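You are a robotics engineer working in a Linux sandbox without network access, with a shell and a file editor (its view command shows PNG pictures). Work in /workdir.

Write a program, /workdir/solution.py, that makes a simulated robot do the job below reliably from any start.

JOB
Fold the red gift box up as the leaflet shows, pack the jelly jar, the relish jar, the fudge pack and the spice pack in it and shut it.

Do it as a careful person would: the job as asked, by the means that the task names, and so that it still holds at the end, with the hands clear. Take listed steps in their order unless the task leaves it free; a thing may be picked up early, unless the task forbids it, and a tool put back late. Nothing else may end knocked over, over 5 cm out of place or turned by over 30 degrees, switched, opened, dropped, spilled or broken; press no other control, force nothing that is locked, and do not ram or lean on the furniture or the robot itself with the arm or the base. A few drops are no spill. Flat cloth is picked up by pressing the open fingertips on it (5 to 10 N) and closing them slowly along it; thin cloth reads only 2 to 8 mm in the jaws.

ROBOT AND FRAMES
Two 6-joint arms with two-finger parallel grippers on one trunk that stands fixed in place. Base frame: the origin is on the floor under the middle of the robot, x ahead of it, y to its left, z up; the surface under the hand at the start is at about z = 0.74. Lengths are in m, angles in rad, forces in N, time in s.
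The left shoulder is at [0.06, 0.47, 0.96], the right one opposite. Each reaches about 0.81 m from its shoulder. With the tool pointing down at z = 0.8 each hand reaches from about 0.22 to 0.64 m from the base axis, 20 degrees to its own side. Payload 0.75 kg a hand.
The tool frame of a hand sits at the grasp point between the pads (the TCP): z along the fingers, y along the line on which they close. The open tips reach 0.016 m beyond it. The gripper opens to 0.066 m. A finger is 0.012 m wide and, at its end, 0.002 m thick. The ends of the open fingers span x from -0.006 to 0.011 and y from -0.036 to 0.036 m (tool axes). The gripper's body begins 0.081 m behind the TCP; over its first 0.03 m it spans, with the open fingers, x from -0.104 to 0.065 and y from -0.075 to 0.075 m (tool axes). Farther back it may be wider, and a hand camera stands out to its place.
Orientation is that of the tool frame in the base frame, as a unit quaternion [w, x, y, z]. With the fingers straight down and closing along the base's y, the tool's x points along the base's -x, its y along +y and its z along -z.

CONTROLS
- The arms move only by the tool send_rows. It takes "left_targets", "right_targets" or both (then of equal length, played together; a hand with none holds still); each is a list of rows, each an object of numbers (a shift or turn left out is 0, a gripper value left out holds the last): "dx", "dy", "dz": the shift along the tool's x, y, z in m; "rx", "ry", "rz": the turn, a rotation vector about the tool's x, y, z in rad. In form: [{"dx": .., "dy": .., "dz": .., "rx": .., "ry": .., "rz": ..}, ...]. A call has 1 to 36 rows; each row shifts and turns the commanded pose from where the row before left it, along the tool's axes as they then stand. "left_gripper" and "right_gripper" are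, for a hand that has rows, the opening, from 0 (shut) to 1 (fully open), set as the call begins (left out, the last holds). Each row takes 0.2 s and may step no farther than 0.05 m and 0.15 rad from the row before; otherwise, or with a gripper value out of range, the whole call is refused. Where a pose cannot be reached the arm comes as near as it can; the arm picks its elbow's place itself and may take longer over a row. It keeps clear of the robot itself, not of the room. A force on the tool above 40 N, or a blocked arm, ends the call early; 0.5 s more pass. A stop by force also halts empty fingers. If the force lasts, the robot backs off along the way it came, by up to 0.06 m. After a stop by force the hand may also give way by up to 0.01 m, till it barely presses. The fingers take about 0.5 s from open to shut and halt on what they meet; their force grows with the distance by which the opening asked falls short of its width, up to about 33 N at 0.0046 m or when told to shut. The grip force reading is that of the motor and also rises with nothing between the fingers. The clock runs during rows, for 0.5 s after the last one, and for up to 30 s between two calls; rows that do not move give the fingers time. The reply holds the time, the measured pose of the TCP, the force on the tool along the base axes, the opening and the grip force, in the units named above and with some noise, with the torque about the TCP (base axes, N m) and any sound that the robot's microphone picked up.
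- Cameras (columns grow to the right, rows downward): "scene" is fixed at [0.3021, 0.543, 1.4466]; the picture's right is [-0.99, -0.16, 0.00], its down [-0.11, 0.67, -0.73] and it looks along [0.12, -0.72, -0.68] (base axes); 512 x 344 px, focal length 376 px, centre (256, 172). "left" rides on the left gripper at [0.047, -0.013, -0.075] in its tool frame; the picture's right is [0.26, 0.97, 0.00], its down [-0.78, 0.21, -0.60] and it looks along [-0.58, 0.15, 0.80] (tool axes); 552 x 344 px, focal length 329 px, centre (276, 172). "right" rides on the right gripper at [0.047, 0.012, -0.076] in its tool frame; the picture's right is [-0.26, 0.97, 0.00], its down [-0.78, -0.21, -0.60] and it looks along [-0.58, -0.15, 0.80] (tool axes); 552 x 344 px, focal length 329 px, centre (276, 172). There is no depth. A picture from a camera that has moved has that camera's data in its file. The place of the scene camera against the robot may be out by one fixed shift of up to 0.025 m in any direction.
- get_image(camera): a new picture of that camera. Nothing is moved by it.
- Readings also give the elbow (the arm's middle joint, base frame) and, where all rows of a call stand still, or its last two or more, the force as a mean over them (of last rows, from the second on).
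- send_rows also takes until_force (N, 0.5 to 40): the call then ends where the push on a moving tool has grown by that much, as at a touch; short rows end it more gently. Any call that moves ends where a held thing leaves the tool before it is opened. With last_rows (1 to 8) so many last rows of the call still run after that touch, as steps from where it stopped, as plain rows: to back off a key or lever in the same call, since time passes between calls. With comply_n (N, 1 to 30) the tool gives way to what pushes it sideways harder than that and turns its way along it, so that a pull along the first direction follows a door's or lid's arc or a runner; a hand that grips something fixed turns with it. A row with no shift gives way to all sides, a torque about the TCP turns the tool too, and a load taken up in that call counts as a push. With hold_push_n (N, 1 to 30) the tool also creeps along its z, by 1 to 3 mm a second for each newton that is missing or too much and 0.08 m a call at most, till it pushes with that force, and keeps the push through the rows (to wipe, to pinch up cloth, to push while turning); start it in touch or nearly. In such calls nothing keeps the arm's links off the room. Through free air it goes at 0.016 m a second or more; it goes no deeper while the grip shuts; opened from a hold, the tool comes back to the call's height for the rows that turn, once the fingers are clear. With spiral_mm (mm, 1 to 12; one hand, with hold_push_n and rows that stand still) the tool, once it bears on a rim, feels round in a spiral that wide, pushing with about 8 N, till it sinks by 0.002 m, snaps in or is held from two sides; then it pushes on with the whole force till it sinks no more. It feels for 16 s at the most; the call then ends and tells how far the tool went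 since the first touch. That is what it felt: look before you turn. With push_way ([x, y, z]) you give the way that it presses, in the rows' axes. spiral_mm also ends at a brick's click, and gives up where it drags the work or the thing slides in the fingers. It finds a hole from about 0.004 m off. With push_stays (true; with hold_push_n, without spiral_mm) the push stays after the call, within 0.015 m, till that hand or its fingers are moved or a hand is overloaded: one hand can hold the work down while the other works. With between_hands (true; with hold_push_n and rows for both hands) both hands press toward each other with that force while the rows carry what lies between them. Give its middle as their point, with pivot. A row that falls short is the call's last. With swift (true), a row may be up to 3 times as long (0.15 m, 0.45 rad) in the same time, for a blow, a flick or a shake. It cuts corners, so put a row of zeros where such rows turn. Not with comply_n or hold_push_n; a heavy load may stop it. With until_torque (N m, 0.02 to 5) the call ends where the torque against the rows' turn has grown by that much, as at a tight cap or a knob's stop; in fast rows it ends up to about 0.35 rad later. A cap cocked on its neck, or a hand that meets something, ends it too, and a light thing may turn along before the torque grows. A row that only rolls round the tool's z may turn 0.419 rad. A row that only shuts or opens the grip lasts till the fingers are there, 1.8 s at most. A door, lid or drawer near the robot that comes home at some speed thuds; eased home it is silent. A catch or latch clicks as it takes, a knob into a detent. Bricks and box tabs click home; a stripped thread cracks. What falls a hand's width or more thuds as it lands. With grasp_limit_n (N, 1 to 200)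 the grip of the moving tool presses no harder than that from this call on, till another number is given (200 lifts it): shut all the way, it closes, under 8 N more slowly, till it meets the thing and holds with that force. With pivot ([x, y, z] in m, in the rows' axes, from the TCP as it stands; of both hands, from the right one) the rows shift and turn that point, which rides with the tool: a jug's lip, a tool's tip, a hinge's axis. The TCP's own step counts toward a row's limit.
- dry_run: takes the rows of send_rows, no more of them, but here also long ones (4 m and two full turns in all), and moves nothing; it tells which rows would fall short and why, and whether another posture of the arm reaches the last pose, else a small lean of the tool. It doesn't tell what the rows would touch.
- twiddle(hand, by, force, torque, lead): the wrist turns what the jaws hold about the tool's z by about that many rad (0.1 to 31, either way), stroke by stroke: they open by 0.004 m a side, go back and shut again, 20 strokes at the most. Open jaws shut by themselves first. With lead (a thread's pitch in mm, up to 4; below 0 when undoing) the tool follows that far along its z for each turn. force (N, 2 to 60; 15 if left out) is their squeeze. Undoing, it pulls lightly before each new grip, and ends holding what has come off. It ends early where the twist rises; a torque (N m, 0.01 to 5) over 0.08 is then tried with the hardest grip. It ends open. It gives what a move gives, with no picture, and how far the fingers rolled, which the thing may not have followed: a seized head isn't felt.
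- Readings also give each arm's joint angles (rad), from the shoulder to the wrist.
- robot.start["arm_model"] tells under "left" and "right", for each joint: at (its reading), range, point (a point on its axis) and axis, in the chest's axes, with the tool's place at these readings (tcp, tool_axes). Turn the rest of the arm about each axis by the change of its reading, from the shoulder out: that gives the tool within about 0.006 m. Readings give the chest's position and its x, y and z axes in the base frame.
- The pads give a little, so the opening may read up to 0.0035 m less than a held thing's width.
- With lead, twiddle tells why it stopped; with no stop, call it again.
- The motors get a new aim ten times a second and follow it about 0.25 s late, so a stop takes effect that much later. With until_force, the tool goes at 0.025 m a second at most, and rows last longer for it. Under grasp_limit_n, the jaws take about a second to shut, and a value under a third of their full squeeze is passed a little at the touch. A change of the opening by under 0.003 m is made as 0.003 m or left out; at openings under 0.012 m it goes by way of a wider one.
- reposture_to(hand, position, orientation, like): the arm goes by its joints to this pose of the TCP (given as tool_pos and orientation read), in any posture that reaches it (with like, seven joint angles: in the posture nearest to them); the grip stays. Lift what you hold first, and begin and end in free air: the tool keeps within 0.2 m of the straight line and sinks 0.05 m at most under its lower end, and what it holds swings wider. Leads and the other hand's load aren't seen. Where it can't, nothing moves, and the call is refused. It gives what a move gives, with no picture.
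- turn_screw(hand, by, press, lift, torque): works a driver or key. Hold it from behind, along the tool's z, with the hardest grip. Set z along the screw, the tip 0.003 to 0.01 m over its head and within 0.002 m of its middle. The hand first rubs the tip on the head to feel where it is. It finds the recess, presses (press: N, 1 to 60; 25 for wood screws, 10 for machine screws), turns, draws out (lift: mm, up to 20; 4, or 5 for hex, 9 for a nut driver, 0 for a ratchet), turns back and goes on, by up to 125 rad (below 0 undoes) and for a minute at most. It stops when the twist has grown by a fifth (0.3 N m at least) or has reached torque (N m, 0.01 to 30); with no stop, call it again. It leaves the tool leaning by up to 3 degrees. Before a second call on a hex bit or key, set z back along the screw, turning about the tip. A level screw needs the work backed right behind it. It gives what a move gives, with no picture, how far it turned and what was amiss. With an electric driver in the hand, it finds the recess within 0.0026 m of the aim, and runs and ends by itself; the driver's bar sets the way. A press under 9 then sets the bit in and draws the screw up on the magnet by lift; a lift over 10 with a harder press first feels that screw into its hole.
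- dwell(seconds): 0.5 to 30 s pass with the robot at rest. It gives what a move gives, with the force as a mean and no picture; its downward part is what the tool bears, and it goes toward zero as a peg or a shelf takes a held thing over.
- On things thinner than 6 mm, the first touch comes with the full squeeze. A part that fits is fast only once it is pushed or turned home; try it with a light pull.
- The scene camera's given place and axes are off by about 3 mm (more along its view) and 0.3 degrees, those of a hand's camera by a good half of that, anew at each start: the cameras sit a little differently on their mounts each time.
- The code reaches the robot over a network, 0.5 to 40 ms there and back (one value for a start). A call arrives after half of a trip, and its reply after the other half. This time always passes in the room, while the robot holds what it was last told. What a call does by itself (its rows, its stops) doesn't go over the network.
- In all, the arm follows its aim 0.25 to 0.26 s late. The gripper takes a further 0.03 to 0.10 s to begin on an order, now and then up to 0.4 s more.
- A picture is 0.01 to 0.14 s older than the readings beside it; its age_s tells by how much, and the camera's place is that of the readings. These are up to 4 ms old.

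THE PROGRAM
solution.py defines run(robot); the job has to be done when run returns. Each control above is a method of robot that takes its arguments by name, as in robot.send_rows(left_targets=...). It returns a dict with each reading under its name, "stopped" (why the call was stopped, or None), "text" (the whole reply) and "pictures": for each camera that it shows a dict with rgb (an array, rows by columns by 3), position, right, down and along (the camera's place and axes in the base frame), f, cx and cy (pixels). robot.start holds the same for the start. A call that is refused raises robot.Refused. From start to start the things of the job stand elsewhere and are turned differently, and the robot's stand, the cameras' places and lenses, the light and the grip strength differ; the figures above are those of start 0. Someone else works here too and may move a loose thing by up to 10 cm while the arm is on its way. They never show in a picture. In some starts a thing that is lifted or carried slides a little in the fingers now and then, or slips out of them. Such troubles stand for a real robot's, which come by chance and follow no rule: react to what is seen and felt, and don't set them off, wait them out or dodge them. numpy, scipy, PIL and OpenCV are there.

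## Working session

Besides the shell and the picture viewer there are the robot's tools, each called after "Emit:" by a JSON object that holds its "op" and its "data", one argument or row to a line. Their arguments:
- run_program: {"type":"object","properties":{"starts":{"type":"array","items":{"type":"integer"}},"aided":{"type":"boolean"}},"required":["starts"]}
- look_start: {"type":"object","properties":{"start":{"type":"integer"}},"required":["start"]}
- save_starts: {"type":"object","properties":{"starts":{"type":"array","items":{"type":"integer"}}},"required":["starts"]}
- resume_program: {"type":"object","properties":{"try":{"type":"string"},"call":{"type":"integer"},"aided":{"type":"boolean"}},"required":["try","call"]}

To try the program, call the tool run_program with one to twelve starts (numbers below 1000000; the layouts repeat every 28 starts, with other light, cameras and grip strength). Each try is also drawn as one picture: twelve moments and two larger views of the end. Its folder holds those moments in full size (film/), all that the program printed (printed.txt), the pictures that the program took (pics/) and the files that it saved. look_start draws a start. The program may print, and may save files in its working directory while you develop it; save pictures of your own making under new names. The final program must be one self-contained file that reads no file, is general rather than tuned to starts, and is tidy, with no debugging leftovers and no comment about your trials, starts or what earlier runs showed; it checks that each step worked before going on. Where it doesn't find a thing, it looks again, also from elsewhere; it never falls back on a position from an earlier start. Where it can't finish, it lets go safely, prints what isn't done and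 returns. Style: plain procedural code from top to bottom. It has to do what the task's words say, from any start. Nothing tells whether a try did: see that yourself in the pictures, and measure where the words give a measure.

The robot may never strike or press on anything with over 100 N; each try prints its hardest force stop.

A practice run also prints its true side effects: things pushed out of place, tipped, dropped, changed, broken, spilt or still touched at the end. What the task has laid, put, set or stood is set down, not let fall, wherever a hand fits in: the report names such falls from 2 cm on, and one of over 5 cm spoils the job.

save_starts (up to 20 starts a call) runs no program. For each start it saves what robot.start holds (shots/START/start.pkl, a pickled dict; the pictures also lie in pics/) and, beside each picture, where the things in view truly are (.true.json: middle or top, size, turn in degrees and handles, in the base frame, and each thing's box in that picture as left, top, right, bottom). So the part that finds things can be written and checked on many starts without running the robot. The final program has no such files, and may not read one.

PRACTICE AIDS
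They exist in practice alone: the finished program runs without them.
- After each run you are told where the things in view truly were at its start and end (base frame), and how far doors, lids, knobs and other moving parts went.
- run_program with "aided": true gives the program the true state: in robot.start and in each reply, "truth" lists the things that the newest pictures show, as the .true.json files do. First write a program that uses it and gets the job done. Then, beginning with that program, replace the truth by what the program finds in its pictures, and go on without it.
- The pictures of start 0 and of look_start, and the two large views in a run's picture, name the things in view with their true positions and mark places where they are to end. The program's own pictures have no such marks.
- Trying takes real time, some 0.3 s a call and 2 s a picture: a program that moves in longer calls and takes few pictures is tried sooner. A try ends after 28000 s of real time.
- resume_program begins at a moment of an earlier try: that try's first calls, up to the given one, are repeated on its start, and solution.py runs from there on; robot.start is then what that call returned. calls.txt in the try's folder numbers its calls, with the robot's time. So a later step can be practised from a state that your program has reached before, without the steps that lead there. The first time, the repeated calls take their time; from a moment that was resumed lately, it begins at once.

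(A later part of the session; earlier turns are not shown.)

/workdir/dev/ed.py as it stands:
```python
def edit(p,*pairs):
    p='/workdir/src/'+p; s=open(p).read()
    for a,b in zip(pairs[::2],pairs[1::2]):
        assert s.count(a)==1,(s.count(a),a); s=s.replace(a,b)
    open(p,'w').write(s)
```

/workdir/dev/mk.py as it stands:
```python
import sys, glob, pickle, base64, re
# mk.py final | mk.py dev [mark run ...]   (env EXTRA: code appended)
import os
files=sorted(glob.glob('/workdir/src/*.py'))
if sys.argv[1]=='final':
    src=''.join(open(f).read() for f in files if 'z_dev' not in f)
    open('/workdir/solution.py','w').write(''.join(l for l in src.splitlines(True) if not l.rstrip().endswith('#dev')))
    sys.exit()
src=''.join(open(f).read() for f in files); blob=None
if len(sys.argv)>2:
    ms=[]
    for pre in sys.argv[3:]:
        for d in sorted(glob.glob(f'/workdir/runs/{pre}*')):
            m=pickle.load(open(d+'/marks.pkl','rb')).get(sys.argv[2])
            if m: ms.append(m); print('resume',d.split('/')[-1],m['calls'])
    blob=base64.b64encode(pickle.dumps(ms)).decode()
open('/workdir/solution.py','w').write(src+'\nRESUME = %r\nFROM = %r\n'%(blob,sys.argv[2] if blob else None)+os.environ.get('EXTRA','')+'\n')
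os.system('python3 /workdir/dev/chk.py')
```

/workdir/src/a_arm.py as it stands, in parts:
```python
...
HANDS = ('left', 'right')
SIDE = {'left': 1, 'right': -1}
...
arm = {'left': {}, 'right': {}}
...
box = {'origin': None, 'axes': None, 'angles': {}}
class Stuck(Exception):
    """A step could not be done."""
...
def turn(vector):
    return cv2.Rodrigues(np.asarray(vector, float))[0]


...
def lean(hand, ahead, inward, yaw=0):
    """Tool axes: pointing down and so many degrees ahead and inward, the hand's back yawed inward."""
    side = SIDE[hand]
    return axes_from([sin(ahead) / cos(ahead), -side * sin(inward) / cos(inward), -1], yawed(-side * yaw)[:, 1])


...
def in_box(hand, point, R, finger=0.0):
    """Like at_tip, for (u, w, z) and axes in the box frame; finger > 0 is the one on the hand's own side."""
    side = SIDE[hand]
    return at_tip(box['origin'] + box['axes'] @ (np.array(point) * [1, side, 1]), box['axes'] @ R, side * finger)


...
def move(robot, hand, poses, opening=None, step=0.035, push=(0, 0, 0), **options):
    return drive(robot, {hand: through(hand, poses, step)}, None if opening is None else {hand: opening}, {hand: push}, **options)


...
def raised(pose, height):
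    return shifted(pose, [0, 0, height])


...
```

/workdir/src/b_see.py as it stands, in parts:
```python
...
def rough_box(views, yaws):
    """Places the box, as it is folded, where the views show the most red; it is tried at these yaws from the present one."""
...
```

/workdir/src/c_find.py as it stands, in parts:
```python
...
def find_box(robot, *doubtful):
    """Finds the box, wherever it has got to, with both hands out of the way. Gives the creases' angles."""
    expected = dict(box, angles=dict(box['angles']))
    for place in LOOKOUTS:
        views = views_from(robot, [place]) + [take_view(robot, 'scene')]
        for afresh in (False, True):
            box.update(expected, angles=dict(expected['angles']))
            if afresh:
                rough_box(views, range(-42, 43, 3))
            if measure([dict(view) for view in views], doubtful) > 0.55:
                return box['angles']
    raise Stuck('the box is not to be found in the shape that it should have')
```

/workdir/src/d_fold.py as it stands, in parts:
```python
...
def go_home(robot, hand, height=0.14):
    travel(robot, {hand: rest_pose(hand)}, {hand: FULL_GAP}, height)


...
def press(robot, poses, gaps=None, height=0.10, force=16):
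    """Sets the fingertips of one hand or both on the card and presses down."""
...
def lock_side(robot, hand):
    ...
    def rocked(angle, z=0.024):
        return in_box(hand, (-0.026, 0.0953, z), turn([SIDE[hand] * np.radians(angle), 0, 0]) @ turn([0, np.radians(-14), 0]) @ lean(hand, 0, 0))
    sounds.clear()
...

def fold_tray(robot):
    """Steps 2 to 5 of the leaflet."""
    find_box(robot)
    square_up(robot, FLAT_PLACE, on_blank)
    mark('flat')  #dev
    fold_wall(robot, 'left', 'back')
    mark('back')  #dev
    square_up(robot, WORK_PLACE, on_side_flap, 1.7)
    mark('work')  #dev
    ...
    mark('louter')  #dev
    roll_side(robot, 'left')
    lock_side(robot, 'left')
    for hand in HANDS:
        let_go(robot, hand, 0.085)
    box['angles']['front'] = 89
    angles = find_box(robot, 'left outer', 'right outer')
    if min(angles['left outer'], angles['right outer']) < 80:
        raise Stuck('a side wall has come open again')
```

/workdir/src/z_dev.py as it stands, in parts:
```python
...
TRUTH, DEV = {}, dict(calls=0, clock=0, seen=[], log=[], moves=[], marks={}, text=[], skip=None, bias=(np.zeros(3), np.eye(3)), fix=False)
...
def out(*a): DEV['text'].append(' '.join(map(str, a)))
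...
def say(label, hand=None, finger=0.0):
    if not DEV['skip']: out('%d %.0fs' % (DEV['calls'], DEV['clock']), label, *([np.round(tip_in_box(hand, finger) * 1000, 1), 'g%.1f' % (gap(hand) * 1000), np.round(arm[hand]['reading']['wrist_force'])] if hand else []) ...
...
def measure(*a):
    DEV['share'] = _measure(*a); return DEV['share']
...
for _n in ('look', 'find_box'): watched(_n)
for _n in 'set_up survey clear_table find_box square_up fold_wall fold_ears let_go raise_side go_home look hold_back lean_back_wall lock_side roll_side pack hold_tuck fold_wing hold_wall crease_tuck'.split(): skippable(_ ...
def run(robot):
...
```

View /workdir/v/a.png

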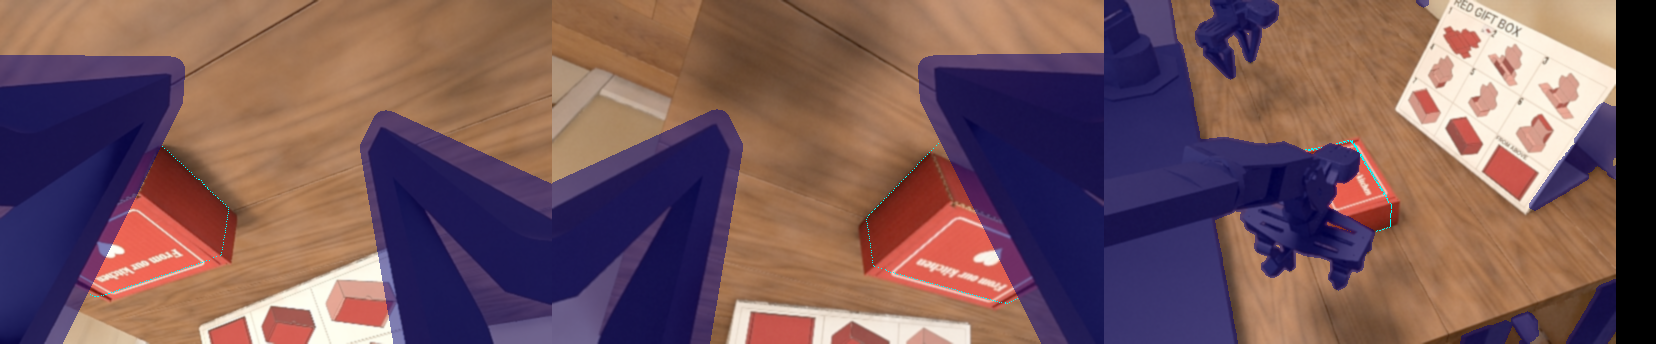

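```bash
cd /workdir; python3 - <<'E'
exec(open('/workdir/dev/ed.py').read())
edit('c_find.py', """        for afresh in (False, True):
            box.update(expected, angles=dict(expected['angles']))
            if afresh:
                rough_box(views, range(-42, 43, 3))
            if measure([dict(view) for view in views], doubtful) > 0.55:
                return box['angles']
""", """        fits = []
        for afresh in (False, True):
            box.update(expected, angles=dict(expected['angles']))
            if afresh:
                rough_box(views, range(-42, 43, 3))
            fits.append((measure([dict(view) for view in views], doubtful), dict(box)))
            if fits[0][0] > 0.8:
                break
        share, best = max(fits, key=lambda fit: fit[0])
        DEV['share'] = share  #dev
        if share > 0.55:
            box.update(best)
            return box['angles']
""")
edit('d_fold.py', """        return in_box(hand, (-0.026, 0.0953, z), turn(""", """        return in_box(hand, (-0.022, 0.0953, z), turn(""",
"""def fold_tray(robot):""", '''def seat_side(robot, hand):
    """Presses on the top of a locked side wall, which sinks its tabs to their full depth."""
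    press(robot, {hand: in_box(hand, (-0.024, 0.094, 0.068), lean(hand, 0, 0, -90))}, {hand: 0.04}, 0.10, 14)
    say('  seated', hand); out('      top', TRUTH.get(hand + ' top', {}).get('now'))  #dev
    move(robot, hand, [arm[hand]['goal']] * 2 + [raised(arm[hand]['goal'], 0.02)], step=0.01)
    go_home(robot, hand)


def fold_tray(robot):''',
"""        raise Stuck('a side wall has come open again')""", """        raise Stuck('a side wall has come open again')
    for hand in HANDS:
        seat_side(robot, hand)""")
edit('z_dev.py', "lock_side roll_side", "lock_side seat_side roll_side")
E
python3 dev/mk.py dev; (timeout 550 python3 dev/mock2.py 15 all 2>&1 | grep -A12 -e "== louter" -e Error -e Stuck | cut -c1-170); cat src/e_items.py
```

```text
dups []
unused []
476s == louter
   ? fold_tray>roll_side 2 rows l block/lw 3@1
   ? fold_tray>roll_side 2 rows l block/lid 3@1; l block/lw 2@0
   ? fold_tray>roll_side 2 rows l block/lid 3@0; l block/lw 3@0
   ? fold_tray>lock_side 3 rows l block/lid 0@0; l block/lw 0@0
   ? fold_tray>lock_side 5 rows l block/lid 0@0; l block/lw 0@0
   ? fold_tray>lock_side 13 rows l block/lid 0@0; l block/lw 0@0
   ? fold_tray>lock_side 3 rows l block/lid 0@0; l block/lw 0@0
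   ? fold_tray>lock_side 5 rows l block/lid 0@0; l block/lw 0@0
   ? fold_tray>let_go 2 rows l block/lid 0@0; l block/lw 0@0
   ? fold_tray>let_go 5 rows l block/lid 0@0; l block/lw 0@0
   ? fold_tray>let_go 2 rows r block/lid 0@0; r block/rw 0@0
   ? fold_tray>let_go 5 rows r block/lid 0@0; r block/rw 0@0


# ---------------------------------------------------------------- handling the jars and packs

PAD = np.array([0.0038, 0, 0.008])
SLOTS = {'jelly jar': (0.031, 0.031), 'relish jar': (0.031, -0.031), 'fudge pack': (-0.027, 0.03), 'spice pack': (-0.027, -0.03)}


def hand_for(name):
    return min(HANDS, key=lambda hand: bearing(hand, items[name]['place'])[1] - 0.08 * SIDE[hand] * np.sign(SLOTS[name][1]))


def item_grip(name, place, heading, tilt, back):
    """The pose that holds a thing standing at a place. The tool leans along the heading; its back is turned by `back`."""
    R = yawed(heading) @ lean('left', tilt, 0, back)
    return place + [0, 0, 0.022 if items[name]['size'][2] > 0.03 else 0.013] - R @ PAD, R


def eyeing(grip):
    """The pose from which the hand's camera has the thing of this grip in full view."""
    return raised(shifted(grip, grip[1] @ [0.025, 0, -0.06]), 0.012)


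def opening_for(name):
    return min(FULL_GAP, items[name]['size'][1] + 0.022)


def box_points(placed):
    return np.vstack([EDGES[name][:, :3] @ placed[name][0].T + placed[name][1] for name in PANELS])


def obstacles(name):
    """Points on all that a hand with this thing must keep clear of."""
    card = box_points(box_panels())
    points = [table['leaflet'], card[card[:, 2] > TABLE + 0.02]]
    for other, item in items.items():
        if other != name:
            top = grid(item['place'] + [0, 0, item['size'][2]], 0.036, 0.006)
            points.append(top[outside(item, top) < 0.002])
    return np.vstack(points)


def clearance(pose, opening, points):
    """Roughly how far the fingers and the gripper's body are from the nearest of some points."""
    x, y, z = ((points - pose[0]) @ pose[1]).T
    back = TIP[2] - z
    parts = ([-back, back - 0.1, np.abs(x - 0.002) - 0.007 - 0.33 * back, np.abs(y) - opening / 2 - 0.002 - np.minimum(0.4 * back, 0.026)],
             [0.09 - back, np.abs(x) - 0.036, np.abs(y) - 0.078],
             [0.09 - back, back - 0.12, np.abs(x - 0.048) - 0.018, np.abs(y) - 0.028],
             [0.112 - back, back - 0.17, np.abs(x + 0.07) - 0.04, np.abs(y) - 0.025])
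    return min(np.max(part, 0).min() for part in parts)


def grip_merit(hand, name, place, heading, tilt, back, points):
    """The room round a grip, up to what is enough; None if it is out of reach."""
    pose = item_grip(name, place, heading, tilt, back)
    for q in (posture(hand, other) for other in (raised(pose, 0.08), raised(eyeing(pose), 0.02), drawn_back(pose, -0.01))):
        if q is None or q[5] < 0.25 or abs(q[6]) > 2.85:
            return None
    return min([0.015] + [clearance(other, opening_for(name), points) for other in (pose, raised(pose, 0.04), raised(pose, 0.08), eyeing(pose))])


def best_grip(hand, name, place, yaw, tilts, back):
    """(merit, heading, tilt) of the best grip of a thing at a place; None if there is none. With no yaw, any heading will do."""
    points, straight, found = obstacles(name), bearing(hand, place)[0] + SIDE[hand] * 25, []
    if yaw is None:
        headings = [straight + SIDE[hand] * more for more in (0, 20, -20, 40, -40, 60, 80)]
    else:
        headings = [straight + (yaw - straight + 90) % 180 - 90 + more for more in ((0, 180) if back else (0, 12, -12))]
    for tilt in tilts:
        for heading in headings:
            merit = grip_merit(hand, name, place, heading, tilt, back, points)
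            if merit is not None:
                found.append((merit - 0.0002 * len(found), heading, tilt))
                if merit > 0.012:
                    return found[-1]
    return max(found, default=None)


def grip_in_place(hand, name, tilts, back):
    return best_grip(hand, name, items[name]['place'], None if items[name]['round'] else items[name]['yaw'], tilts, back)


def seek_item(robot, name):
    """Finds a thing that is not where it was thought to be, looking from one place after another."""
    views = []
    for count, places in enumerate((SEARCH[3:0:-1], SEARCH[:1] + SEARCH[4:])):
        views += views_from(robot, places) + [take_view(robot, 'scene')]
        found = locate(views, name, items[name]['place'], 0.55 if count else 0.15)
        say('  sought %s %s' % (name, found and found['place']))  #dev
        if found:
            items[name] = found
            return
    raise Stuck(f'the {name} is not to be found')


def see_item(robot, hand, name, around, span=0.035):
    views = [take_view(robot, hand)]
    return best_match(name, [match(views, name, around, span, tipped) for tipped in stances(name)])


def wide_of_box(hand, pose):
    """The pose, moved out so far that the hand can pass the lid and its wings if they stand."""
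    return shifted(pose, [-0.01, SIDE[hand] * max(0, 0.27 - SIDE[hand] * pose[0][1]) * (box['angles']['back'] > 45), 0])


def reach_over(robot, hand, pose, opening):
    """Takes the empty hand to a pose over the table."""
    if arm[OTHER[hand]]['goal'][0][0] > 0.45:
        go_back(robot, OTHER[hand])
    travel(robot, {hand: wide_of_box(hand, raised(pose, 0.02))}, {hand: opening}, 0.10)
    move(robot, hand, [pose] * 2)


def go_back(robot, hand):
    travel(robot, {hand: wide_of_box(hand, raised(arm[hand]['goal'], 0.01))})
    go_home(robot, hand, 0.11)


def holds(hand):
    return 0.015 < gap(hand) < 0.052


def pick(robot, hand, name, heading, tilt, back):
    """Looks at the thing from close above and takes it. True if it is in the hand; else its place is found anew."""
    item = items[name]
    above = eyeing(item_grip(name, item['place'], heading, tilt, back))
    reach_over(robot, hand, above, opening_for(name))
    seen = see_item(robot, hand, name, item['place'])
    if seen:
        items[name], twist = seen, 0 if seen['round'] else (seen['yaw'] - item['yaw'] + 90) % 180 - 90
        grip = item_grip(name, seen['place'], heading + twist, tilt, back)
        if np.linalg.norm(seen['place'] - item['place']) > 0.015 or seen['tipped'] != item['tipped'] or abs(twist) > 12 or posture(hand, grip) is None:
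            return False
        move(robot, hand, [raised(grip, 0.04), grip, grip], step=0.012)
        if true_pose(hand)[0][2] < grip[0][2] + 0.008:
            move(robot, hand, [grip] * 5, 0, grasp_limit_n=18)
            say('  took ' + name, hand)  #dev
            if holds(hand):
                return True
        move(robot, hand, [grip] * 2 + [above], FULL_GAP, grasp_limit_n=200)
    go_back(robot, hand)
    seek_item(robot, name)
    return False


def carry(robot, hand, poses):
    return drive(robot, {hand: poses}, carrying=True) and holds(hand)


def set_down(robot, hand, pose, height):
    """Lowers the held thing until it stands, lets it go and rises. True if it was held to the last."""
    move(robot, hand, [raised(pose, 0.012)], step=0.015)
    move(robot, hand, [pose, pose], step=0.004)
    say('  down', hand)  #dev
    pose, held = arm[hand]['goal'], holds(hand)
    move(robot, hand, [pose] * 3, max(gap(hand), 0.035) + 0.009, grasp_limit_n=200)
    move(robot, hand, [raised(pose, height)], step=0.015)
    anchor(hand)
    return held


def recover(robot, hand, name):
    """After a carry that was stopped: puts down what is still held, and finds the thing again."""
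    if holds(hand):
        p, R = arm[hand]['goal']
        set_down(robot, hand, (np.array([p[0], p[1], TABLE + 0.03]), R), 0.09)
    move(robot, hand, [arm[hand]['goal']], FULL_GAP, grasp_limit_n=200)
    go_back(robot, hand)
    seek_item(robot, name)


def draw_nearer(robot, hand, name):
    """Slides a thing that can't be gripped where it lies nearer, under the pressed fingertips."""
    top = items[name]['place'] + [0, 0, items[name]['size'][2]]
    pull = 0.06 * unit([0.3, SIDE[hand] * table[hand][0], top[2]] - top)
    reach_over(robot, hand, raised(fingertips_on(hand, top), 0.04), 0)
    move(robot, hand, [fingertips_on(hand, top)] * 3, step=0.008, push=DOWN * 4)
    move(robot, hand, [fingertips_on(hand, top + pull)] * 2, step=0.008, push=DOWN * 5)
    move(robot, hand, [raised(arm[hand]['goal'], 0.07)], FULL_GAP, 0.015)
    say('  drew ' + name, hand)  #dev
    go_back(robot, hand)
    seek_item(robot, name)


def shift_item(robot, hand, name, spot):
    """Stands a thing on another spot of the table, or at least gets nearer to doing so."""
    for tilt in (5, 12, 19, 26, 33):
        start, end = grip_in_place(hand, name, [tilt], 0), best_grip(hand, name, spot, None, [tilt], 0)
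        if start and end and (min(start[0], end[0]) > 0.003 or tilt == 33):
            break
    else:
        draw_nearer(robot, hand, name)
        return
    if not pick(robot, hand, name, start[1], tilt, 0):
        return
    lifted, pose = raised(arm[hand]['goal'], 0.05), item_grip(name, spot, end[1], tilt, 0)
    if not carry(robot, hand, through(hand, [lifted, wide_of_box(hand, lifted), raised(pose, 0.05)], 0.025)):
        recover(robot, hand, name)
        return
    set_down(robot, hand, pose, 0.045)
    move(robot, hand, [eyeing(pose)] * 2)
    items[name] = see_item(robot, hand, name, spot) or dict(items[name], place=spot, yaw=end[1])


def room_from_work(name, spots):
    """How far a thing at each of these spots is from where the blank and the hands will sweep the table, and from behind the box."""
    x, w = spots[:, 0], np.abs(spots[:, 1])
    swept = np.vstack([box_points(placements(box['origin'] + (FLAT_PLACE - box['origin']) * share, yawed((1 - share) * box_yaw()), {}))
                       for share in np.linspace(0, 1, 9)])
    rooms = [np.maximum(x - (0.565 if 'jar' in name else 0.545), w - 0.305), np.maximum(x - 0.46, w - 0.40), w - 0.16,
             cKDTree(swept).query(spots)[0] - 0.005]
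    return np.min(rooms, 0) - (0.025 if 'jar' in name else 0.035)


def parking_spot(hand, name):
    """A spot out of the way that is on the table, within reach and clear of the leaflet and the other things."""
    spots = grid(np.array([0.55, SIDE[hand] * 0.32, TABLE]), 0.13, 0.005).reshape(-1, 3)
    w, distance, (used, edge) = np.abs(spots[:, 1]), bearing(hand, spots)[1], table[hand]
    rooms = [room_from_work(name, spots), 2 * (edge - 0.025 - w), 0.66 - distance, cKDTree(table['leaflet']).query(spots)[0] - 0.05]
    rooms += [np.linalg.norm(spots - item['place'], axis=1) - 0.068 for other, item in items.items() if other != name]
    merit = np.minimum(np.min(rooms, 0), 0.008) - 0.02 * np.maximum(w - used, 0) - 0.01 * distance
    return spots[merit.argmax()]


def clear_table(robot):
    """Stands the jars and packs out of the way of the folding."""
    for _ in range(14):
        in_the_way = [name for name in items if room_from_work(name, items[name]['place'][None])[0] < -0.006]
        if not in_the_way:
            return
        name = max(in_the_way, key=lambda name: items[name]['place'][0])
        hand = hand_for(name)
        shift_item(robot, hand, name, parking_spot(hand, name))
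    raise Stuck('the things cannot be put out of the way')


def in_the_box(place):
    return (np.abs(box['axes'].T @ (place - box['origin']))[:2] < [0.058, 0.085]).all()


def put_in(robot, hand, name, tilt):
    """Carries the held thing round to its slot in the box and sets it down there."""
    slot = box['origin'] + box['axes'] @ [*SLOTS[name], CARD]
    pose = item_grip(name, slot, box_yaw() + SIDE[hand] * 4 * ('jar' in name), tilt, 180)
    above, lifted = raised(pose, 0.08), raised(arm[hand]['goal'], 0.05)
    aside = np.array([0.40, SIDE[hand] * 0.26, lifted[0][2]]), lifted[1]
    beside = shifted(above, box_way(hand, [-0.02, 0.15, 0]))
    if not (carry(robot, hand, through(hand, [lifted, wide_of_box(hand, lifted), aside], 0.025)) and carry(robot, hand, swing(hand, beside) + [beside])):
        recover(robot, hand, name)
        return
    expected = slot + beside[0] - pose[0] + true_pose(hand)[0] - beside[0]
    held = see_item(robot, hand, name, expected, 0.02)
    if held:
        pose = shifted(pose, box['axes'][:, 0] * (box['axes'][:, 0] @ (expected - held['place'])))
    say('  in hand %s' % (held and np.round((held['place'] - expected) * 1000, 1),))  #dev
    if not carry(robot, hand, through(hand, [shifted(raised(pose, 0.08), box_way(hand, [-0.01, 0, 0])), raised(pose, 0.08)], 0.025)):
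        recover(robot, hand, name)
        return
    placed = set_down(robot, hand, pose, 0.08)
    seen = see_item(robot, hand, name, slot)
    move(robot, hand, [beside])
    if seen or placed:
        items[name] = seen or dict(items[name], place=slot, yaw=box_yaw())
    else:
        seek_item(robot, name)


def pack(robot, name):
    """Packs one thing. The hand holds it with the camera ahead, so that the hand's back clears the lid."""
    tilt = 28 if 'jar' in name else 4
    for _ in range(7):
        if in_the_box(items[name]['place']):
            return
        hand = hand_for(name)
        grip = grip_in_place(hand, name, [tilt], 180)
        if not grip or grip[0] < 0.002:
            shift_item(robot, hand, name, np.array([0.42, SIDE[hand] * 0.225, TABLE]))
        elif pick(robot, hand, name, grip[1], tilt, 180):
            put_in(robot, hand, name, tilt)
    if not in_the_box(items[name]['place']):
        raise Stuck(f'the {name} cannot be packed')


def pack_all(robot):
    for name in SIZES:
        square_up(robot, WORK_PLACE, on_wall, 1.7)
        pack(robot, name)
        find_box(robot)
        mark(name)  #dev
```

```bash
cd /workdir; grep -n -i -e "block" -e "@" dev/mock2.py dev/geo.py dev/mock.py dev/design.py | cut -c1-260 | grep -i -e block -e "%s/%s" -e '@%' | head
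```

```text
dev/mock2.py:55:    if worst: print('   ? %s %d rows'%('>'.join(x for x in who if x not in('<lambda>','g','move')),n),'; '.join('%s %s/%s %d@%d'%(k[0][0],abbr(k[1]),abbr(k[2]),*v) for k,v in worst.items()))
dev/geo.py:13:         'cam': boxpts((.03, .066), (-s * .013 - .014, -s * .013 + .014), (-.074, -.103)), 'block': boxpts((-.11, -.03), (-.025, .025), (-.098, -.15)),
dev/mock.py:44:    if worst: print('   ? %d rows'%n,'; '.join('%s %s/%s %d@%d'%(*k,*v) for k,v in worst.items()))
```

```bash
cd /workdir; sed -n 1,45p dev/geo.py | cut -c1-220; sed -n 36,58p dev/mock2.py | cut -c1-220
```

```text
from scipy.spatial import ConvexHull
from PIL import Image
def boxpts(x, y, z): return np.array([[a, b, c] for a in x for b in y for c in z], float)
def cyl(a, b, r, n=10):
    f = frame(b - a, [0.3, 0.5, 0.81]); t = np.arange(n) * 2 * np.pi / n
    ring = r * (np.outer(np.cos(t), f[:, 0]) + np.outer(np.sin(t), f[:, 1]))
    return np.vstack([a + ring, b + ring])
FING = np.array([[-1, 0, 16], [8.6, 0, 16], [-1, 1, 16], [8.6, 1, 16], [-17, 18, -24], [18, 18, -24], [-27, 6, -50], [23, 6, -44], [-27, 26, -50], [23, 25, -44],
                   [-30, 7, -60], [28, 7, -56], [-30, 27, -60], [28, 27, -56], [-30, 7, -75], [28, 7, -75], [-30, 27, -75], [28, 27, -75]]) / 1000
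def hand_parts(h, p, R, gap, q=None):
    s = 1 if h == 'left' else -1
    L = {'f+': FING + [0, gap / 2, 0], 'f-': (FING + [0, gap / 2, 0]) * [1, -1, 1], 'rail': boxpts((-.03, .03), (-.078, .078), (-.075, -.11)),
         'cam': boxpts((.03, .066), (-s * .013 - .014, -s * .013 + .014), (-.074, -.103)), 'block': boxpts((-.11, -.03), (-.025, .025), (-.098, -.15)),
         'wrist': boxpts((-.032, .032), (-.036, .036), (-.11, -.22))}
    out = {k: v @ R.T + p for k, v in L.items()}
    if q is not None:
        pts = fk(MODEL[h], q)[2]; out['fore'] = cyl(pts[3], pts[5], 0.035); out['upper'] = cyl(pts[1], pts[3], 0.045)
    return out
def panel_parts(o, B, ang):
    F = panel_frames(ang); out = {}
    for n in NAMES:
        p = outline(n); P = np.vstack([np.c_[p, np.full(len(p), z)] for z in (0, CARD)])
        out[n] = (P @ F[n][0].T + F[n][1]) @ B.T + o
    return out
def gjk(A, Bq, it=40):
    """distance between hulls (Frank-Wolfe style); 0 when they overlap"""
    from scipy.optimize import nnls
    D = (A[:, None] - Bq[None]).reshape(-1, 3)
    w, _ = nnls(np.vstack([D.T, np.full(len(D), 10.)]), np.r_[0, 0, 0, 10.], maxiter=2000)
    return np.linalg.norm(w @ D)
PLAT = boxpts((-0.2, 0.18), (-0.7, 0.7), (0.79, 0.833))
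def clear(parts, others, below=0.012):
    out = []
    for a, A in parts.items():
        for b, Bq in others.items():
            if (A.min(0) - Bq.max(0)).max() > below or (Bq.min(0) - A.max(0)).max() > below: continue
            d = gjk(A, Bq)
            if d < below: out.append((a, b, round(d * 1000)))
    return out
def draw(groups, eye, at, size=(520, 400), f=700):
    C = frame(np.array(at) - eye, [0, 0, -1]); im = np.full((size[1], size[0], 3), 235, np.uint8); zb = np.full(im.shape[:2], 0.0)
    X, Y = np.meshgrid(np.arange(size[0]), np.arange(size[1]))
    for parts, col in groups:
        for P in parts.values():
            H = ConvexHull(P, qhull_options='QJ'); Q = (P - eye) @ C; px = Q[:, :2] / Q[:, 2:] * f + np.array(size) / 2
            if np.abs(q-arm[h]['q']).max()>0.45: w((h,'JUMP',''),(-round(np.abs(q-arm[h]['q']).max()*100),i))
            if abs(q[5])<0.15: w((h,'q5',''),(round(abs(q[5])*100),i))
            low,high=np.array(arm[h]['model']['range']).T; mg=np.minimum(q-low,high-q); mg[2]=9
            if mg.min()<0.1: w((h,'lim%d'%mg.argmin(),''),(round(mg.min()*100),i))
            arm[h].update(q=q,goal=pose); arm[h]['reading'].update({'joint angles':q,'tool_pos':forward(h,q)[0],'wrist_force':[0,0,20]})
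        P={h:parts(h) for h in HANDS}; found=[('hands',)+c for c in clear(P['left'],P['right'],0.012)]
        B=panels(M['angles'](i/max(n-1,1)) if M.get('angles') else None); I=item_hulls()
        for h in paths:
            body={k:v for k,v in P[h].items() if k[:2] not in('f+','f-')}
            found+=[(h,)+c for c in clear(P[h],{'plat':PLAT},0.008)]
            found+=[(h,k,'table',round((v[:,2].min()-TABLE)*1000)) for k,v in body.items() if v[:,2].min()<TABLE+0.006]
            found+=[(h,)+c for c in clear(P[h] if 'travel' in who or M.get('stage') else body,B,0.005)]
            found+=[(h,)+c for c in clear(P[h],I,0.003)]
            if M.get('held') and h==M['hh']:
                p,R=arm[h]['goal']; c=p+R@PAD; s=SIZES[M['held']]; c=c-[0,0,0.022 if 'jar' in M['held'] else 0.013]
                H={'held':cyl(c,c+[0,0,s[2]],s[0]/2) if 'jar' in M['held'] else boxpts((-s[0]/2,s[0]/2),(-s[1]/2,s[1]/2),(0,s[2]))@yawed(np.degrees(np.arctan2(R[1,1],R[0,1]))+90).T+c}
                found+=[(h,)+c for c in clear(H,{**I,**{k:v for k,v in B.items() if k!='floor'}},0.004)]
        for f in found: w(f[:3],(f[3],i))
    M['angles']=None
    if worst: print('   ? %s %d rows'%('>'.join(x for x in who if x not in('<lambda>','g','move')),n),'; '.join('%s %s/%s %d@%d'%(k[0][0],abbr(k[1]),abbr(k[2]),*v) for k,v in worst.items()))
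    return True
class Fake:
    Refused=KeyboardInterrupt
```

```bash
cd /workdir; python3 - <<'E'
exec(open('/workdir/dev/ed.py').read())
edit('d_fold.py', """(-0.022, 0.0953, z), turn([SIDE[hand] * np.radians(angle), 0, 0]) @ turn([0, np.radians(-14), 0])""", """(-0.015, 0.0953, z), turn([SIDE[hand] * np.radians(angle), 0, 0]) @ turn([0, np.radians(-19), 0])""")
E
python3 dev/mk.py dev; (timeout 550 python3 dev/mock2.py 15 all > /tmp/m15.txt 2>&1; sed -n '/== rolled/,/== jelly/p' /tmp/m15.txt | cut -c1-150; tail -2 /tmp/m15.txt)
```

```text
dups []
unused []
434s == rolled
   ? fold_tray>lock_side 3 rows r block/lid 0@0; r block/rw 0@0
   ? fold_tray>lock_side 5 rows r block/lid 0@0; r block/tuck 5@0; r block/rw 0@0
   ? fold_tray>lock_side 13 rows r block/lid 0@2; r block/rw 0@0; r block/tuck 4@2
   ? fold_tray>lock_side 3 rows r block/lid 0@0; r block/tuck 4@1; r block/rw 0@0
   ? fold_tray>lock_side 5 rows r block/lid 0@0; r block/rw 0@0
442s == right
   ? fold_tray>let_go 2 rows l rail/lw 2@0
   ? fold_tray>let_go 6 rows l rail/lw 2@0
476s == louter
   ? fold_tray>roll_side 2 rows l block/lw 3@1
   ? fold_tray>roll_side 2 rows l block/lid 3@1; l block/lw 2@0
   ? fold_tray>roll_side 2 rows l block/lid 3@0; l block/lw 3@0
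   ? fold_tray>lock_side 3 rows l block/lid 4@0; l block/lw 4@0
   ? fold_tray>lock_side 5 rows l block/lid 4@0; l block/lw 4@0
   ? fold_tray>lock_side 13 rows l block/lid 4@0; l block/lw 4@0
   ? fold_tray>lock_side 3 rows l block/lid 4@0; l block/lw 4@0
   ? fold_tray>lock_side 5 rows l block/lid 4@0; l block/lw 4@0
   ? fold_tray>let_go 2 rows l block/lid 4@0; l block/lw 4@0
   ? fold_tray>let_go 5 rows l block/lid 4@0; l block/lw 4@0
   ? fold_tray>let_go 2 rows r block/lid 4@0; r block/rw 4@0
   ? fold_tray>let_go 5 rows r block/lid 4@0; r block/rw 4@0
   ? seat_side>press>travel 22 rows l rail/tuck 5@19
   ? fold_tray>seat_side 5 rows l rail/tuck 5@3
   ? seat_side>go_home>travel 2 rows l rail/tuck 4@0
   ? seat_side>press>travel 22 rows r rail/tuck 5@19
   ? fold_tray>seat_side 5 rows r rail/tuck 5@3
   ? seat_side>go_home>travel 2 rows r rail/tuck 4@0
541s   took jelly jar ('left',)
560s == jelly jar
763s == creased
802s == end
```

```bash
cd /workdir; sed -i 's/(-0.015, 0.0953, z)/(-0.017, 0.0953, z)/; s/(-0.024, 0.094, 0.068)/(-0.03, 0.094, 0.068)/' src/d_fold.py; python3 dev/mk.py dev; cp -r src old/src13
```

```text
dups []
unused []
```

Emit:
{"op": "run_program", "data": {
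  "starts": [18,22,7,13,23,25,38,40,47,52],
  "aided": true
}}

```text
start 18: the simulator could not run this start; take another

start 22: the program ran to its end; ended at 967 s after 486 calls; force stops 0; side effects: none; picture: runs/070_start22/film.png
truly, at the start (base frame, m): red gift box middle [0.334, -0.049, 0.741], turned -116.0 degrees; jelly jar middle [0.302, 0.185, 0.76], turned -68.0 degrees; red gift box inside top [0.338, -0.05, 0.743], turned -116.0 degrees; relish jar middle [0.377, -0.347, 0.76], turned -2.0 degrees; fudge pack middle [0.538, 0.181, 0.75], turned -61.0 degrees; spice pack middle [0.494, -0.364, 0.75], turned -172.0 degrees; red gift box left outer wall middle [0.392, 0.069, 0.741], turned to 0.0 degrees (shut 90.0, open 0.0); red gift box left front ear middle [0.303, 0.104, 0.741], turned to -0.0 degrees (shut 90.0, open 0.0); red gift box left wall top middle [0.407, 0.102, 0.741], turned to 0.0 degrees (shut 90.0, open 0.0); red gift box left inner wall middle [0.423, 0.133, 0.741], turned to 0.0 degrees (shut 90.0, open 0.0); red gift box front wall middle [0.248, -0.006, 0.741], turned to 0.0 degrees (shut 90.0, open 0.0); red gift box left back ear middle [0.474, 0.021, 0.741], turned to 0.0 degrees (shut 90.0, open 0.0); red gift box right lid wing middle [0.459, -0.233, 0.741], turned to 0.0 degrees (shut 90.0, open 0.0); red gift box right back ear middle [0.366, -0.201, 0.741], turned to 0.0 degrees (shut 90.0, open 0.0); red gift box back wall middle [0.421, -0.091, 0.741], turned to -0.0 degrees (shut 90.0, open 0.0); red gift box right inner wall middle [0.246, -0.23, 0.741], turned to 0.0 degrees (shut 90.0, open 0.0)
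truly, at the end (base frame, m): red gift box left wall top middle [0.411, 0.096, 0.807], turned to 88.1 degrees (shut 90.0, open 0.0); red gift box right wall top middle [0.42, -0.094, 0.807], turned to 87.6 degrees (shut 90.0, open 0.0); red gift box left outer wall middle [0.411, 0.099, 0.774], turned to 89.6 degrees (shut 90.0, open 0.0); red gift box left inner wall middle [0.411, 0.092, 0.775], turned to 91.2 degrees (shut 90.0, open 0.0); red gift box left lid wing middle [0.411, 0.088, 0.78], turned to 89.1 degrees (shut 90.0, open 0.0); red gift box right outer wall middle [0.42, -0.098, 0.774], turned to 89.6 degrees (shut 90.0, open 0.0); red gift box right lid wing middle [0.42, -0.087, 0.78], turned to 89.1 degrees (shut 90.0, open 0.0); red gift box right inner wall middle [0.42, -0.091, 0.775], turned to 91.7 degrees (shut 90.0, open 0.0); red gift box front wall middle [0.351, -0.002, 0.774], turned to 89.2 degrees (shut 90.0, open 0.0); red gift box lid middle [0.416, 0.001, 0.804], turned to 90.9 degrees (shut 90.0, open 0.0); red gift box back wall middle [0.479, 0.004, 0.774], turned to 91.1 degrees (shut 90.0, open 0.0)
truly, parts that move: red gift box left outer wall turns from 90 (shut) to 0 (open) degrees: 0 at the start, 0 to 90.4 on the way, 89.6 at the end; red gift box left front ear turns from 90 (shut) to 0 (open) degrees: -0 at the start, -24.8 to 154.4 on the way, 89.6 at the end; red gift box left wall top turns from 90 (shut) to 0 (open) degrees: 0 at the start, -0.1 to 99.3 on the way, 88.1 at the end; red gift box left inner wall turns from 90 (shut) to 0 (open) degrees: 0 at the start, 0 to 112.6 on the way, 91.2 at the end; red gift box front wall turns from 90 (shut) to 0 (open) degrees: 0 at the start, 0 to 146.8 on the way,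 89.2 at the end; red gift box left back ear turns from 90 (shut) to 0 (open) degrees: 0 at the start, -26.6 to 150.9 on the way, 89.6 at the end; red gift box right lid wing turns from 90 (shut) to 0 (open) degrees: 0 at the start, 0 to 149.4 on the way, 89.1 at the end; red gift box right back ear turns from 90 (shut) to 0 (open) degrees: 0 at the start, -3.6 to 145 on the way, 89.6 at the end
The box is folded, packed and shut.

start 7: the simulator could not run this start; take another

start 13: the simulator could not run this start; take another

start 23: the simulator could not run this start; take another

start 25: the simulator could not run this start; take another

start 38: the simulator could not run this start; take another

start 40: the program ran to its end; ended at 337 s after 194 calls; force stops 0; side effects: gift spice on the floor; gift relish broken; spilled 29 ml or g; something was spilt; picture: runs/070_start40/film.png
truly, at the start (base frame, m): red gift box middle [0.328, 0.074, 0.741], turned -103.0 degrees; jelly jar middle [0.483, 0.253, 0.76], turned -33.0 degrees; red gift box inside top [0.332, 0.074, 0.743], turned -103.0 degrees; relish jar middle [0.471, -0.144, 0.76], turned 17.0 degrees; fudge pack middle [0.503, 0.336, 0.75], turned 127.0 degrees; spice pack middle [0.592, -0.14, 0.75], turned -69.0 degrees; red gift box right back ear middle [0.394, -0.067, 0.741], turned to 0.0 degrees (shut 90.0, open 0.0); red gift box right outer wall middle [0.299, -0.053, 0.741], turned to 0.0 degrees (shut 90.0, open 0.0); red gift box right wall top middle [0.291, -0.088, 0.741], turned to 0.0 degrees (shut 90.0, open 0.0); red gift box left inner wall middle [0.373, 0.272, 0.741], turned to 0.0 degrees (shut 90.0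, open 0.0); red gift box left wall top middle [0.365, 0.237, 0.741], turned to 0.0 degrees (shut 90.0, open 0.0); red gift box left back ear middle [0.449, 0.174, 0.741], turned to 0.0 degrees (shut 90.0, open 0.0); red gift box right inner wall middle [0.283, -0.123, 0.741], turned to 0.0 degrees (shut 90.0, open 0.0); red gift box left outer wall middle [0.357, 0.202, 0.741], turned to 0.0 degrees (shut 90.0, open 0.0); red gift box back wall middle [0.422, 0.053, 0.741], turned to -0.0 degrees (shut 90.0, open 0.0); red gift box right front ear middle [0.208, -0.025, 0.741], turned to -0.0 degrees (shut 90.0, open 0.0)
truly, at the end (base frame, m): red gift box middle [0.454, -0.215, 0.741], turned 178.0 degrees; jelly jar middle [0.579, 0.339, 0.76], turned -19.0 degrees; red gift box inside top [0.454, -0.219, 0.743], turned 178.0 degrees; fudge pack middle [0.503, 0.336, 0.75], turned 127.0 degrees; spice pack middle [0.605, -0.396, 0.01], turned 159.0 degrees; red gift box right lid wing middle [0.339, -0.347, 0.848], turned to -0.3 degrees (shut 90.0, open 0.0); red gift box right back ear middle [0.328, -0.293, 0.767], turned to -3.1 degrees (shut 90.0, open 0.0); red gift box lid middle [0.45, -0.35, 0.847], turned to -0.7 degrees (shut 90.0, open 0.0); red gift box right wall top middle [0.288, -0.209, 0.742], turned to -0.0 degrees (shut 90.0, open 0.0); red gift box right outer wall middle [0.323, -0.211, 0.742], turned to 0.3 degrees (shut 90.0, open 0.0); red gift box right inner wall middle [0.252, -0.208, 0.742], turned to -0.1 degrees (shut 90.0, open 0.0); red gift box tuck flap middle [0.448, -0.401, 0.922], turned to -0.0 degrees (shut 90.0, open 0.0); red gift box back wall middle [0.452, -0.297, 0.769], turned to 56.3 degrees (shut 90.0, open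 0.0); red gift box right front ear middle [0.358, -0.123, 0.776], turned to 81.7 degrees (shut 90.0, open 0.0); red gift box front wall middle [0.457, -0.119, 0.748], turned to 11.5 degrees (shut 90.0, open 0.0); red gift box left lid wing middle [0.561, -0.354, 0.848], turned to 1.1 degrees (shut 90.0, open 0.0)
truly, parts that move: red gift box right back ear turns from 90 (shut) to 0 (open) degrees: 0 at the start, -4.4 to 0.1 on the way, -3.1 at the end; red gift box right outer wall turns from 90 (shut) to 0 (open) degrees: 0 at the start, -8.5 to 3 on the way, 0.3 at the end; red gift box right wall top turns from 90 (shut) to 0 (open) degrees: 0 at the start, -3.1 to 0.1 on the way, -0 at the end; red gift box left inner wall turns from 90 (shut) to 0 (open) degrees: 0 at the start, 0 to 4.2 on the way, 1 at the end; red gift box left wall top turns from 90 (shut) to 0 (open) degrees: 0 at the start, -0.2 to 7 on the way, -0.2 at the end; red gift box left back ear turns from 90 (shut) to 0 (open) degrees: 0 at the start, -19.3 to 104.8 on the way, 7 at the end; red gift box right inner wall turns from 90 (shut) to 0 (open) degrees: 0 at the start, -2.5 to 0.2 on the way, -0.1 at the end; red gift box left outer wall turns from 90 (shut) to 0 (open) degrees: 0 at the start, 0 to 2.1 on the way, 0.1 at the end
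Stopped: the box is not to be found in the shape that it should have. Not done: fold the box; pack the jars and the packs; shut the lid.

start 47: the program ran to its end; ended at 1034 s after 539 calls; force stops 0; side effects: none; picture: runs/070_start47/film.png
truly, at the start (base frame, m): red gift box middle [0.293, 0.061, 0.741], turned -76.0 degrees; jelly jar middle [0.446, 0.372, 0.76], turned -81.0 degrees; red gift box inside top [0.297, 0.062, 0.743], turned -76.0 degrees; relish jar middle [0.583, -0.141, 0.76], turned -24.0 degrees; fudge pack middle [0.62, 0.227, 0.75], turned 90.0 degrees; spice pack middle [0.577, -0.223, 0.75], turned 177.0 degrees; red gift box right outer wall middle [0.325, -0.066, 0.741], turned to 0.0 degrees (shut 90.0, open 0.0); red gift box right wall top middle [0.333, -0.101, 0.741], turned to 0.0 degrees (shut 90.0, open 0.0); red gift box right inner wall middle [0.342, -0.135, 0.741], turned to 0.0 degrees (shut 90.0, open 0.0); red gift box right back ear middle [0.415, -0.036, 0.741], turned to 0.0 degrees (shut 90.0, open 0.0); red gift box right front ear middle [0.231, -0.082, 0.741], turned to -0.0 degrees (shut 90.0, open 0.0); red gift box left back ear middle [0.356, 0.204, 0.741], turned to 0.0 degrees (shut 90.0, open 0.0); red gift box back wall middle [0.387, 0.084, 0.741], turned to -0.0 degrees (shut 90.0, open 0.0); red gift box right lid wing middle [0.507, -0.001, 0.741], turned to 0.0 degrees (shut 90.0, open 0.0); red gift box left wall top middle [0.253, 0.223, 0.741], turned to 0.0 degrees (shut 90.0, open 0.0); red gift box left outer wall middle [0.261, 0.188, 0.741], turned to 0.0 degrees (shut 90.0, open 0.0)
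truly, at the end (base frame, m): red gift box left wall top middle [0.43, 0.097, 0.807], turned to 88.5 degrees (shut 90.0, open 0.0); red gift box right wall top middle [0.444, -0.093, 0.807], turned to 86.8 degrees (shut 90.0, open 0.0); red gift box left outer wall middle [0.43, 0.1, 0.774], turned to 89.6 degrees (shut 90.0, open 0.0); red gift box right outer wall middle [0.444, -0.097, 0.774], turned to 89.6 degrees (shut 90.0, open 0.0); red gift box left inner wall middle [0.43, 0.093, 0.775], turned to 90.9 degrees (shut 90.0, open 0.0); red gift box left lid wing middle [0.431, 0.088, 0.78], turned to 91.0 degrees (shut 90.0, open 0.0); red gift box right inner wall middle [0.443, -0.089, 0.775], turned to 92.5 degrees (shut 90.0, open 0.0); red gift box right lid wing middle [0.443, -0.085, 0.78], turned to 89.6 degrees (shut 90.0, open 0.0); red gift box front wall middle [0.373, -0.003, 0.774], turned to 89.2 degrees (shut 90.0, open 0.0); red gift box lid middle [0.437, 0.002, 0.804], turned to 90.9 degrees (shut 90.0, open 0.0); red gift box back wall middle [0.5, 0.006, 0.774], turned to 91.1 degrees (shut 90.0, open 0.0)
truly, parts that move: red gift box right outer wall turns from 90 (shut) to 0 (open) degrees: 0 at the start, 0 to 90.4 on the way, 89.6 at the end; red gift box right wall top turns from 90 (shut) to 0 (open) degrees: 0 at the start, -0.2 to 98.1 on the way, 86.8 at the end; red gift box right inner wall turns from 90 (shut) to 0 (open) degrees: 0 at the start, -0.5 to 111.1 on the way, 92.5 at the end; red gift box right back ear turns from 90 (shut) to 0 (open) degrees: 0 at the start, -2.4 to 151 on the way, 89.6 at the end; red gift box right front ear turns from 90 (shut) to 0 (open) degrees: -0 at the start, -31.4 to 152.5 on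 the way, 89.6 at the end; red gift box left back ear turns from 90 (shut) to 0 (open) degrees: 0 at the start, -23.8 to 152.1 on the way, 89.6 at the end; red gift box back wall turns from 90 (shut) to 0 (open) degrees: -0 at the start, -0.1 to 138.3 on the way, 91.1 at the end; red gift box right lid wing turns from 90 (shut) to 0 (open) degrees: 0 at the start, 0 to 150.2 on the way, 89.6 at the end
The box is folded, packed and shut.

start 52: the simulator could not run this start; take another
```

```bash
cd /workdir; ls -d runs/070*; for d in runs/070*; do echo $d $(ls $d | tr '\n' ' '); done; df -h /workdir /tmp | cat; free -g; du -sh runs; grep -v -e "item " -e took runs/070_start40/dev.txt | cut -c1-170
```

```text
runs/070_start13
runs/070_start18
runs/070_start22
runs/070_start23
runs/070_start25
runs/070_start38
runs/070_start40
runs/070_start47
runs/070_start52
runs/070_start7
runs/070_start13 pics printed.txt solution.py
runs/070_start18 pics printed.txt solution.py
runs/070_start22 calls.txt dev.txt film film.png log.pkl marks.pkl moves.pkl pics printed.txt solution.py start.pkl
runs/070_start23 pics printed.txt solution.py
runs/070_start25 pics printed.txt solution.py
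runs/070_start38 pics printed.txt solution.py
runs/070_start40 calls.txt dev.txt film film.png log.pkl marks.pkl moves.pkl pics printed.txt solution.py start.pkl
runs/070_start47 calls.txt dev.txt film film.png log.pkl marks.pkl moves.pkl pics printed.txt solution.py start.pkl
runs/070_start52 pics printed.txt solution.py
runs/070_start7 pics printed.txt solution.py
Filesystem      Size  Used Avail Use% Mounted on
/dev/vda        252G  7.2G   75G   9% /
/dev/vda        252G  7.2G   75G   9% /
               total        used        free      shared  buff/cache   available
Mem:               3           0           3           0           0           3
Swap:              0           0           0
3.9G	runs
bias [0.2 2.6 0. ] 0.05 cpu 93.7 items [ 1.8 -2.6  0. ] [0.8 0.4 0. ] [-0.2 -2.6 -1. ] [-2.2  1.4 -3. ]
table [0.336 0.5  ] [0.235 0.27 ] leaflet [0.66 0.17 0.74] scene [ 3.2  0.9  1.6 -1.3  0.3 -0.6]
    [  9.   1.   3. -22. -13.  12.] [-1.5 -0.8  0.5 -0.8 -0.5  0.3]
    [-27.  -4.   3.  66.   9.  12.] [ 1.3 -0.1 -0.5  0.6  0.5  0.2]
35 31s == step0  | 328 74 741 y-13 t0
40 42s   drew spice pack [252.3 178.4  88.8] g65.6 [ 3.  1. -8.]  | 328 74 741 y-13 t0
52 54s   sought spice pack [ 0.538 -0.153  0.74 ]  | 328 74 741 y-13 t0
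60 73s   down [326.2 245.5   4.9] g36.1 [2. 1. 4.]  | 328 74 741 y-13 t0
76 102s   down [187.2 313.4  13.1] g42.0 [ 2. -1.  4.]  | 328 74 741 y-13 t0
90 131s   down [400.2 229.1  14.7] g42.0 [-4. -2.  7.]  | 328 74 741 y-13 t0
94 136s == step1  | 328 74 741 y-13 t0
   see 99 find_box share 0.93 err [-0.2 -0.6  0.1] 
   see 109 find_box share 0.94 err [-0.3 -0.8 -0.3] 
109 157s   dragged  | 292 19 742 y-5 t0
   see 119 find_box share 0.94 err [-0.7 -0.2 -0.1] 
119 172s   dragged  | 282 4 742 y-2 t0
119 172s == flat  | 282 4 742 y-2 t0
   see 124 look share 0.88 err [-0.2 -0.5  0.1] 
126 186s   butt [ 88.9 152.5  -0.6] g66.0 [-11.  21.  11.]  | 282 4 742 y-2 t0
128 190s   up [91.4 78.9 58.7] g65.1 [-7.  8.  7.] lbe=105 | 283 5 742 y-3 t0
   see 132 look share 0.87 err [ 1.3 -0.3  0.4] *lbe-1
136 206s   pinch [105.  108.   17.6] g2.0 [-11.   6.   7.] lbe=48 | 284 5 742 y-3 t0
141 232s   held [ 34.3 112.3  37.2] g2.0 [ 4. -2. -5.] front=2 back=136 lbe=-19 | 385 22 744 y-20 t2
   see 149 find_box share 0.86 err [-0.8 -1.2 -0.1] *back+1
149 248s == back front=2? back=77? lbe=5? | 428 3 742 y-1 t0
149 248s == work front=2? back=77? lbe=5? | 428 3 742 y-1 t0
   see 154 look share 0.78 err [-0.5 -0.6 -0.2] 
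156 261s   butt [-88.6 152.4   1.2] g66.0 [ -5. -19.  12.] back=77? lbe=5 | 428 3 742 y-1 t0
158 266s   up [-85.6  66.   45.2] g65.8 [ -8. -11.   3.] back=77 lbe=5 rfe=125 | 429 3 742 y-1 t0
   see 162 look share 0.78 err [-1.3 -0.   0. ] *rfe+0
166 278s   pinch [-104.4   96.4   24.7] g2.0 [-3. -7.  6.] back=77? lbe=5 rfe=80 | 429 3 742 y-1 t0
   ! call 170 ['<lambda>', 'fold_wall', 'move'] ['heard: crash, thud']
172 306s   held [-32.5 111.   29.8] g2.0 [-4. -2.  2.] back=60 lfe=2 lbe=5? rfe=137 rbe=-4 ro=-8 rt=-3 ri=-2 | 368 -240 769 y224 t11
   BAD 192 find_box share 0.10 err [-108.4  -80.1 -113.1] *front+79 back+21 rfe-75
194 337s END front=12 back=56 lbe=7 rfe=82 rbe=-3 | 454 -215 741 y268 t0
```

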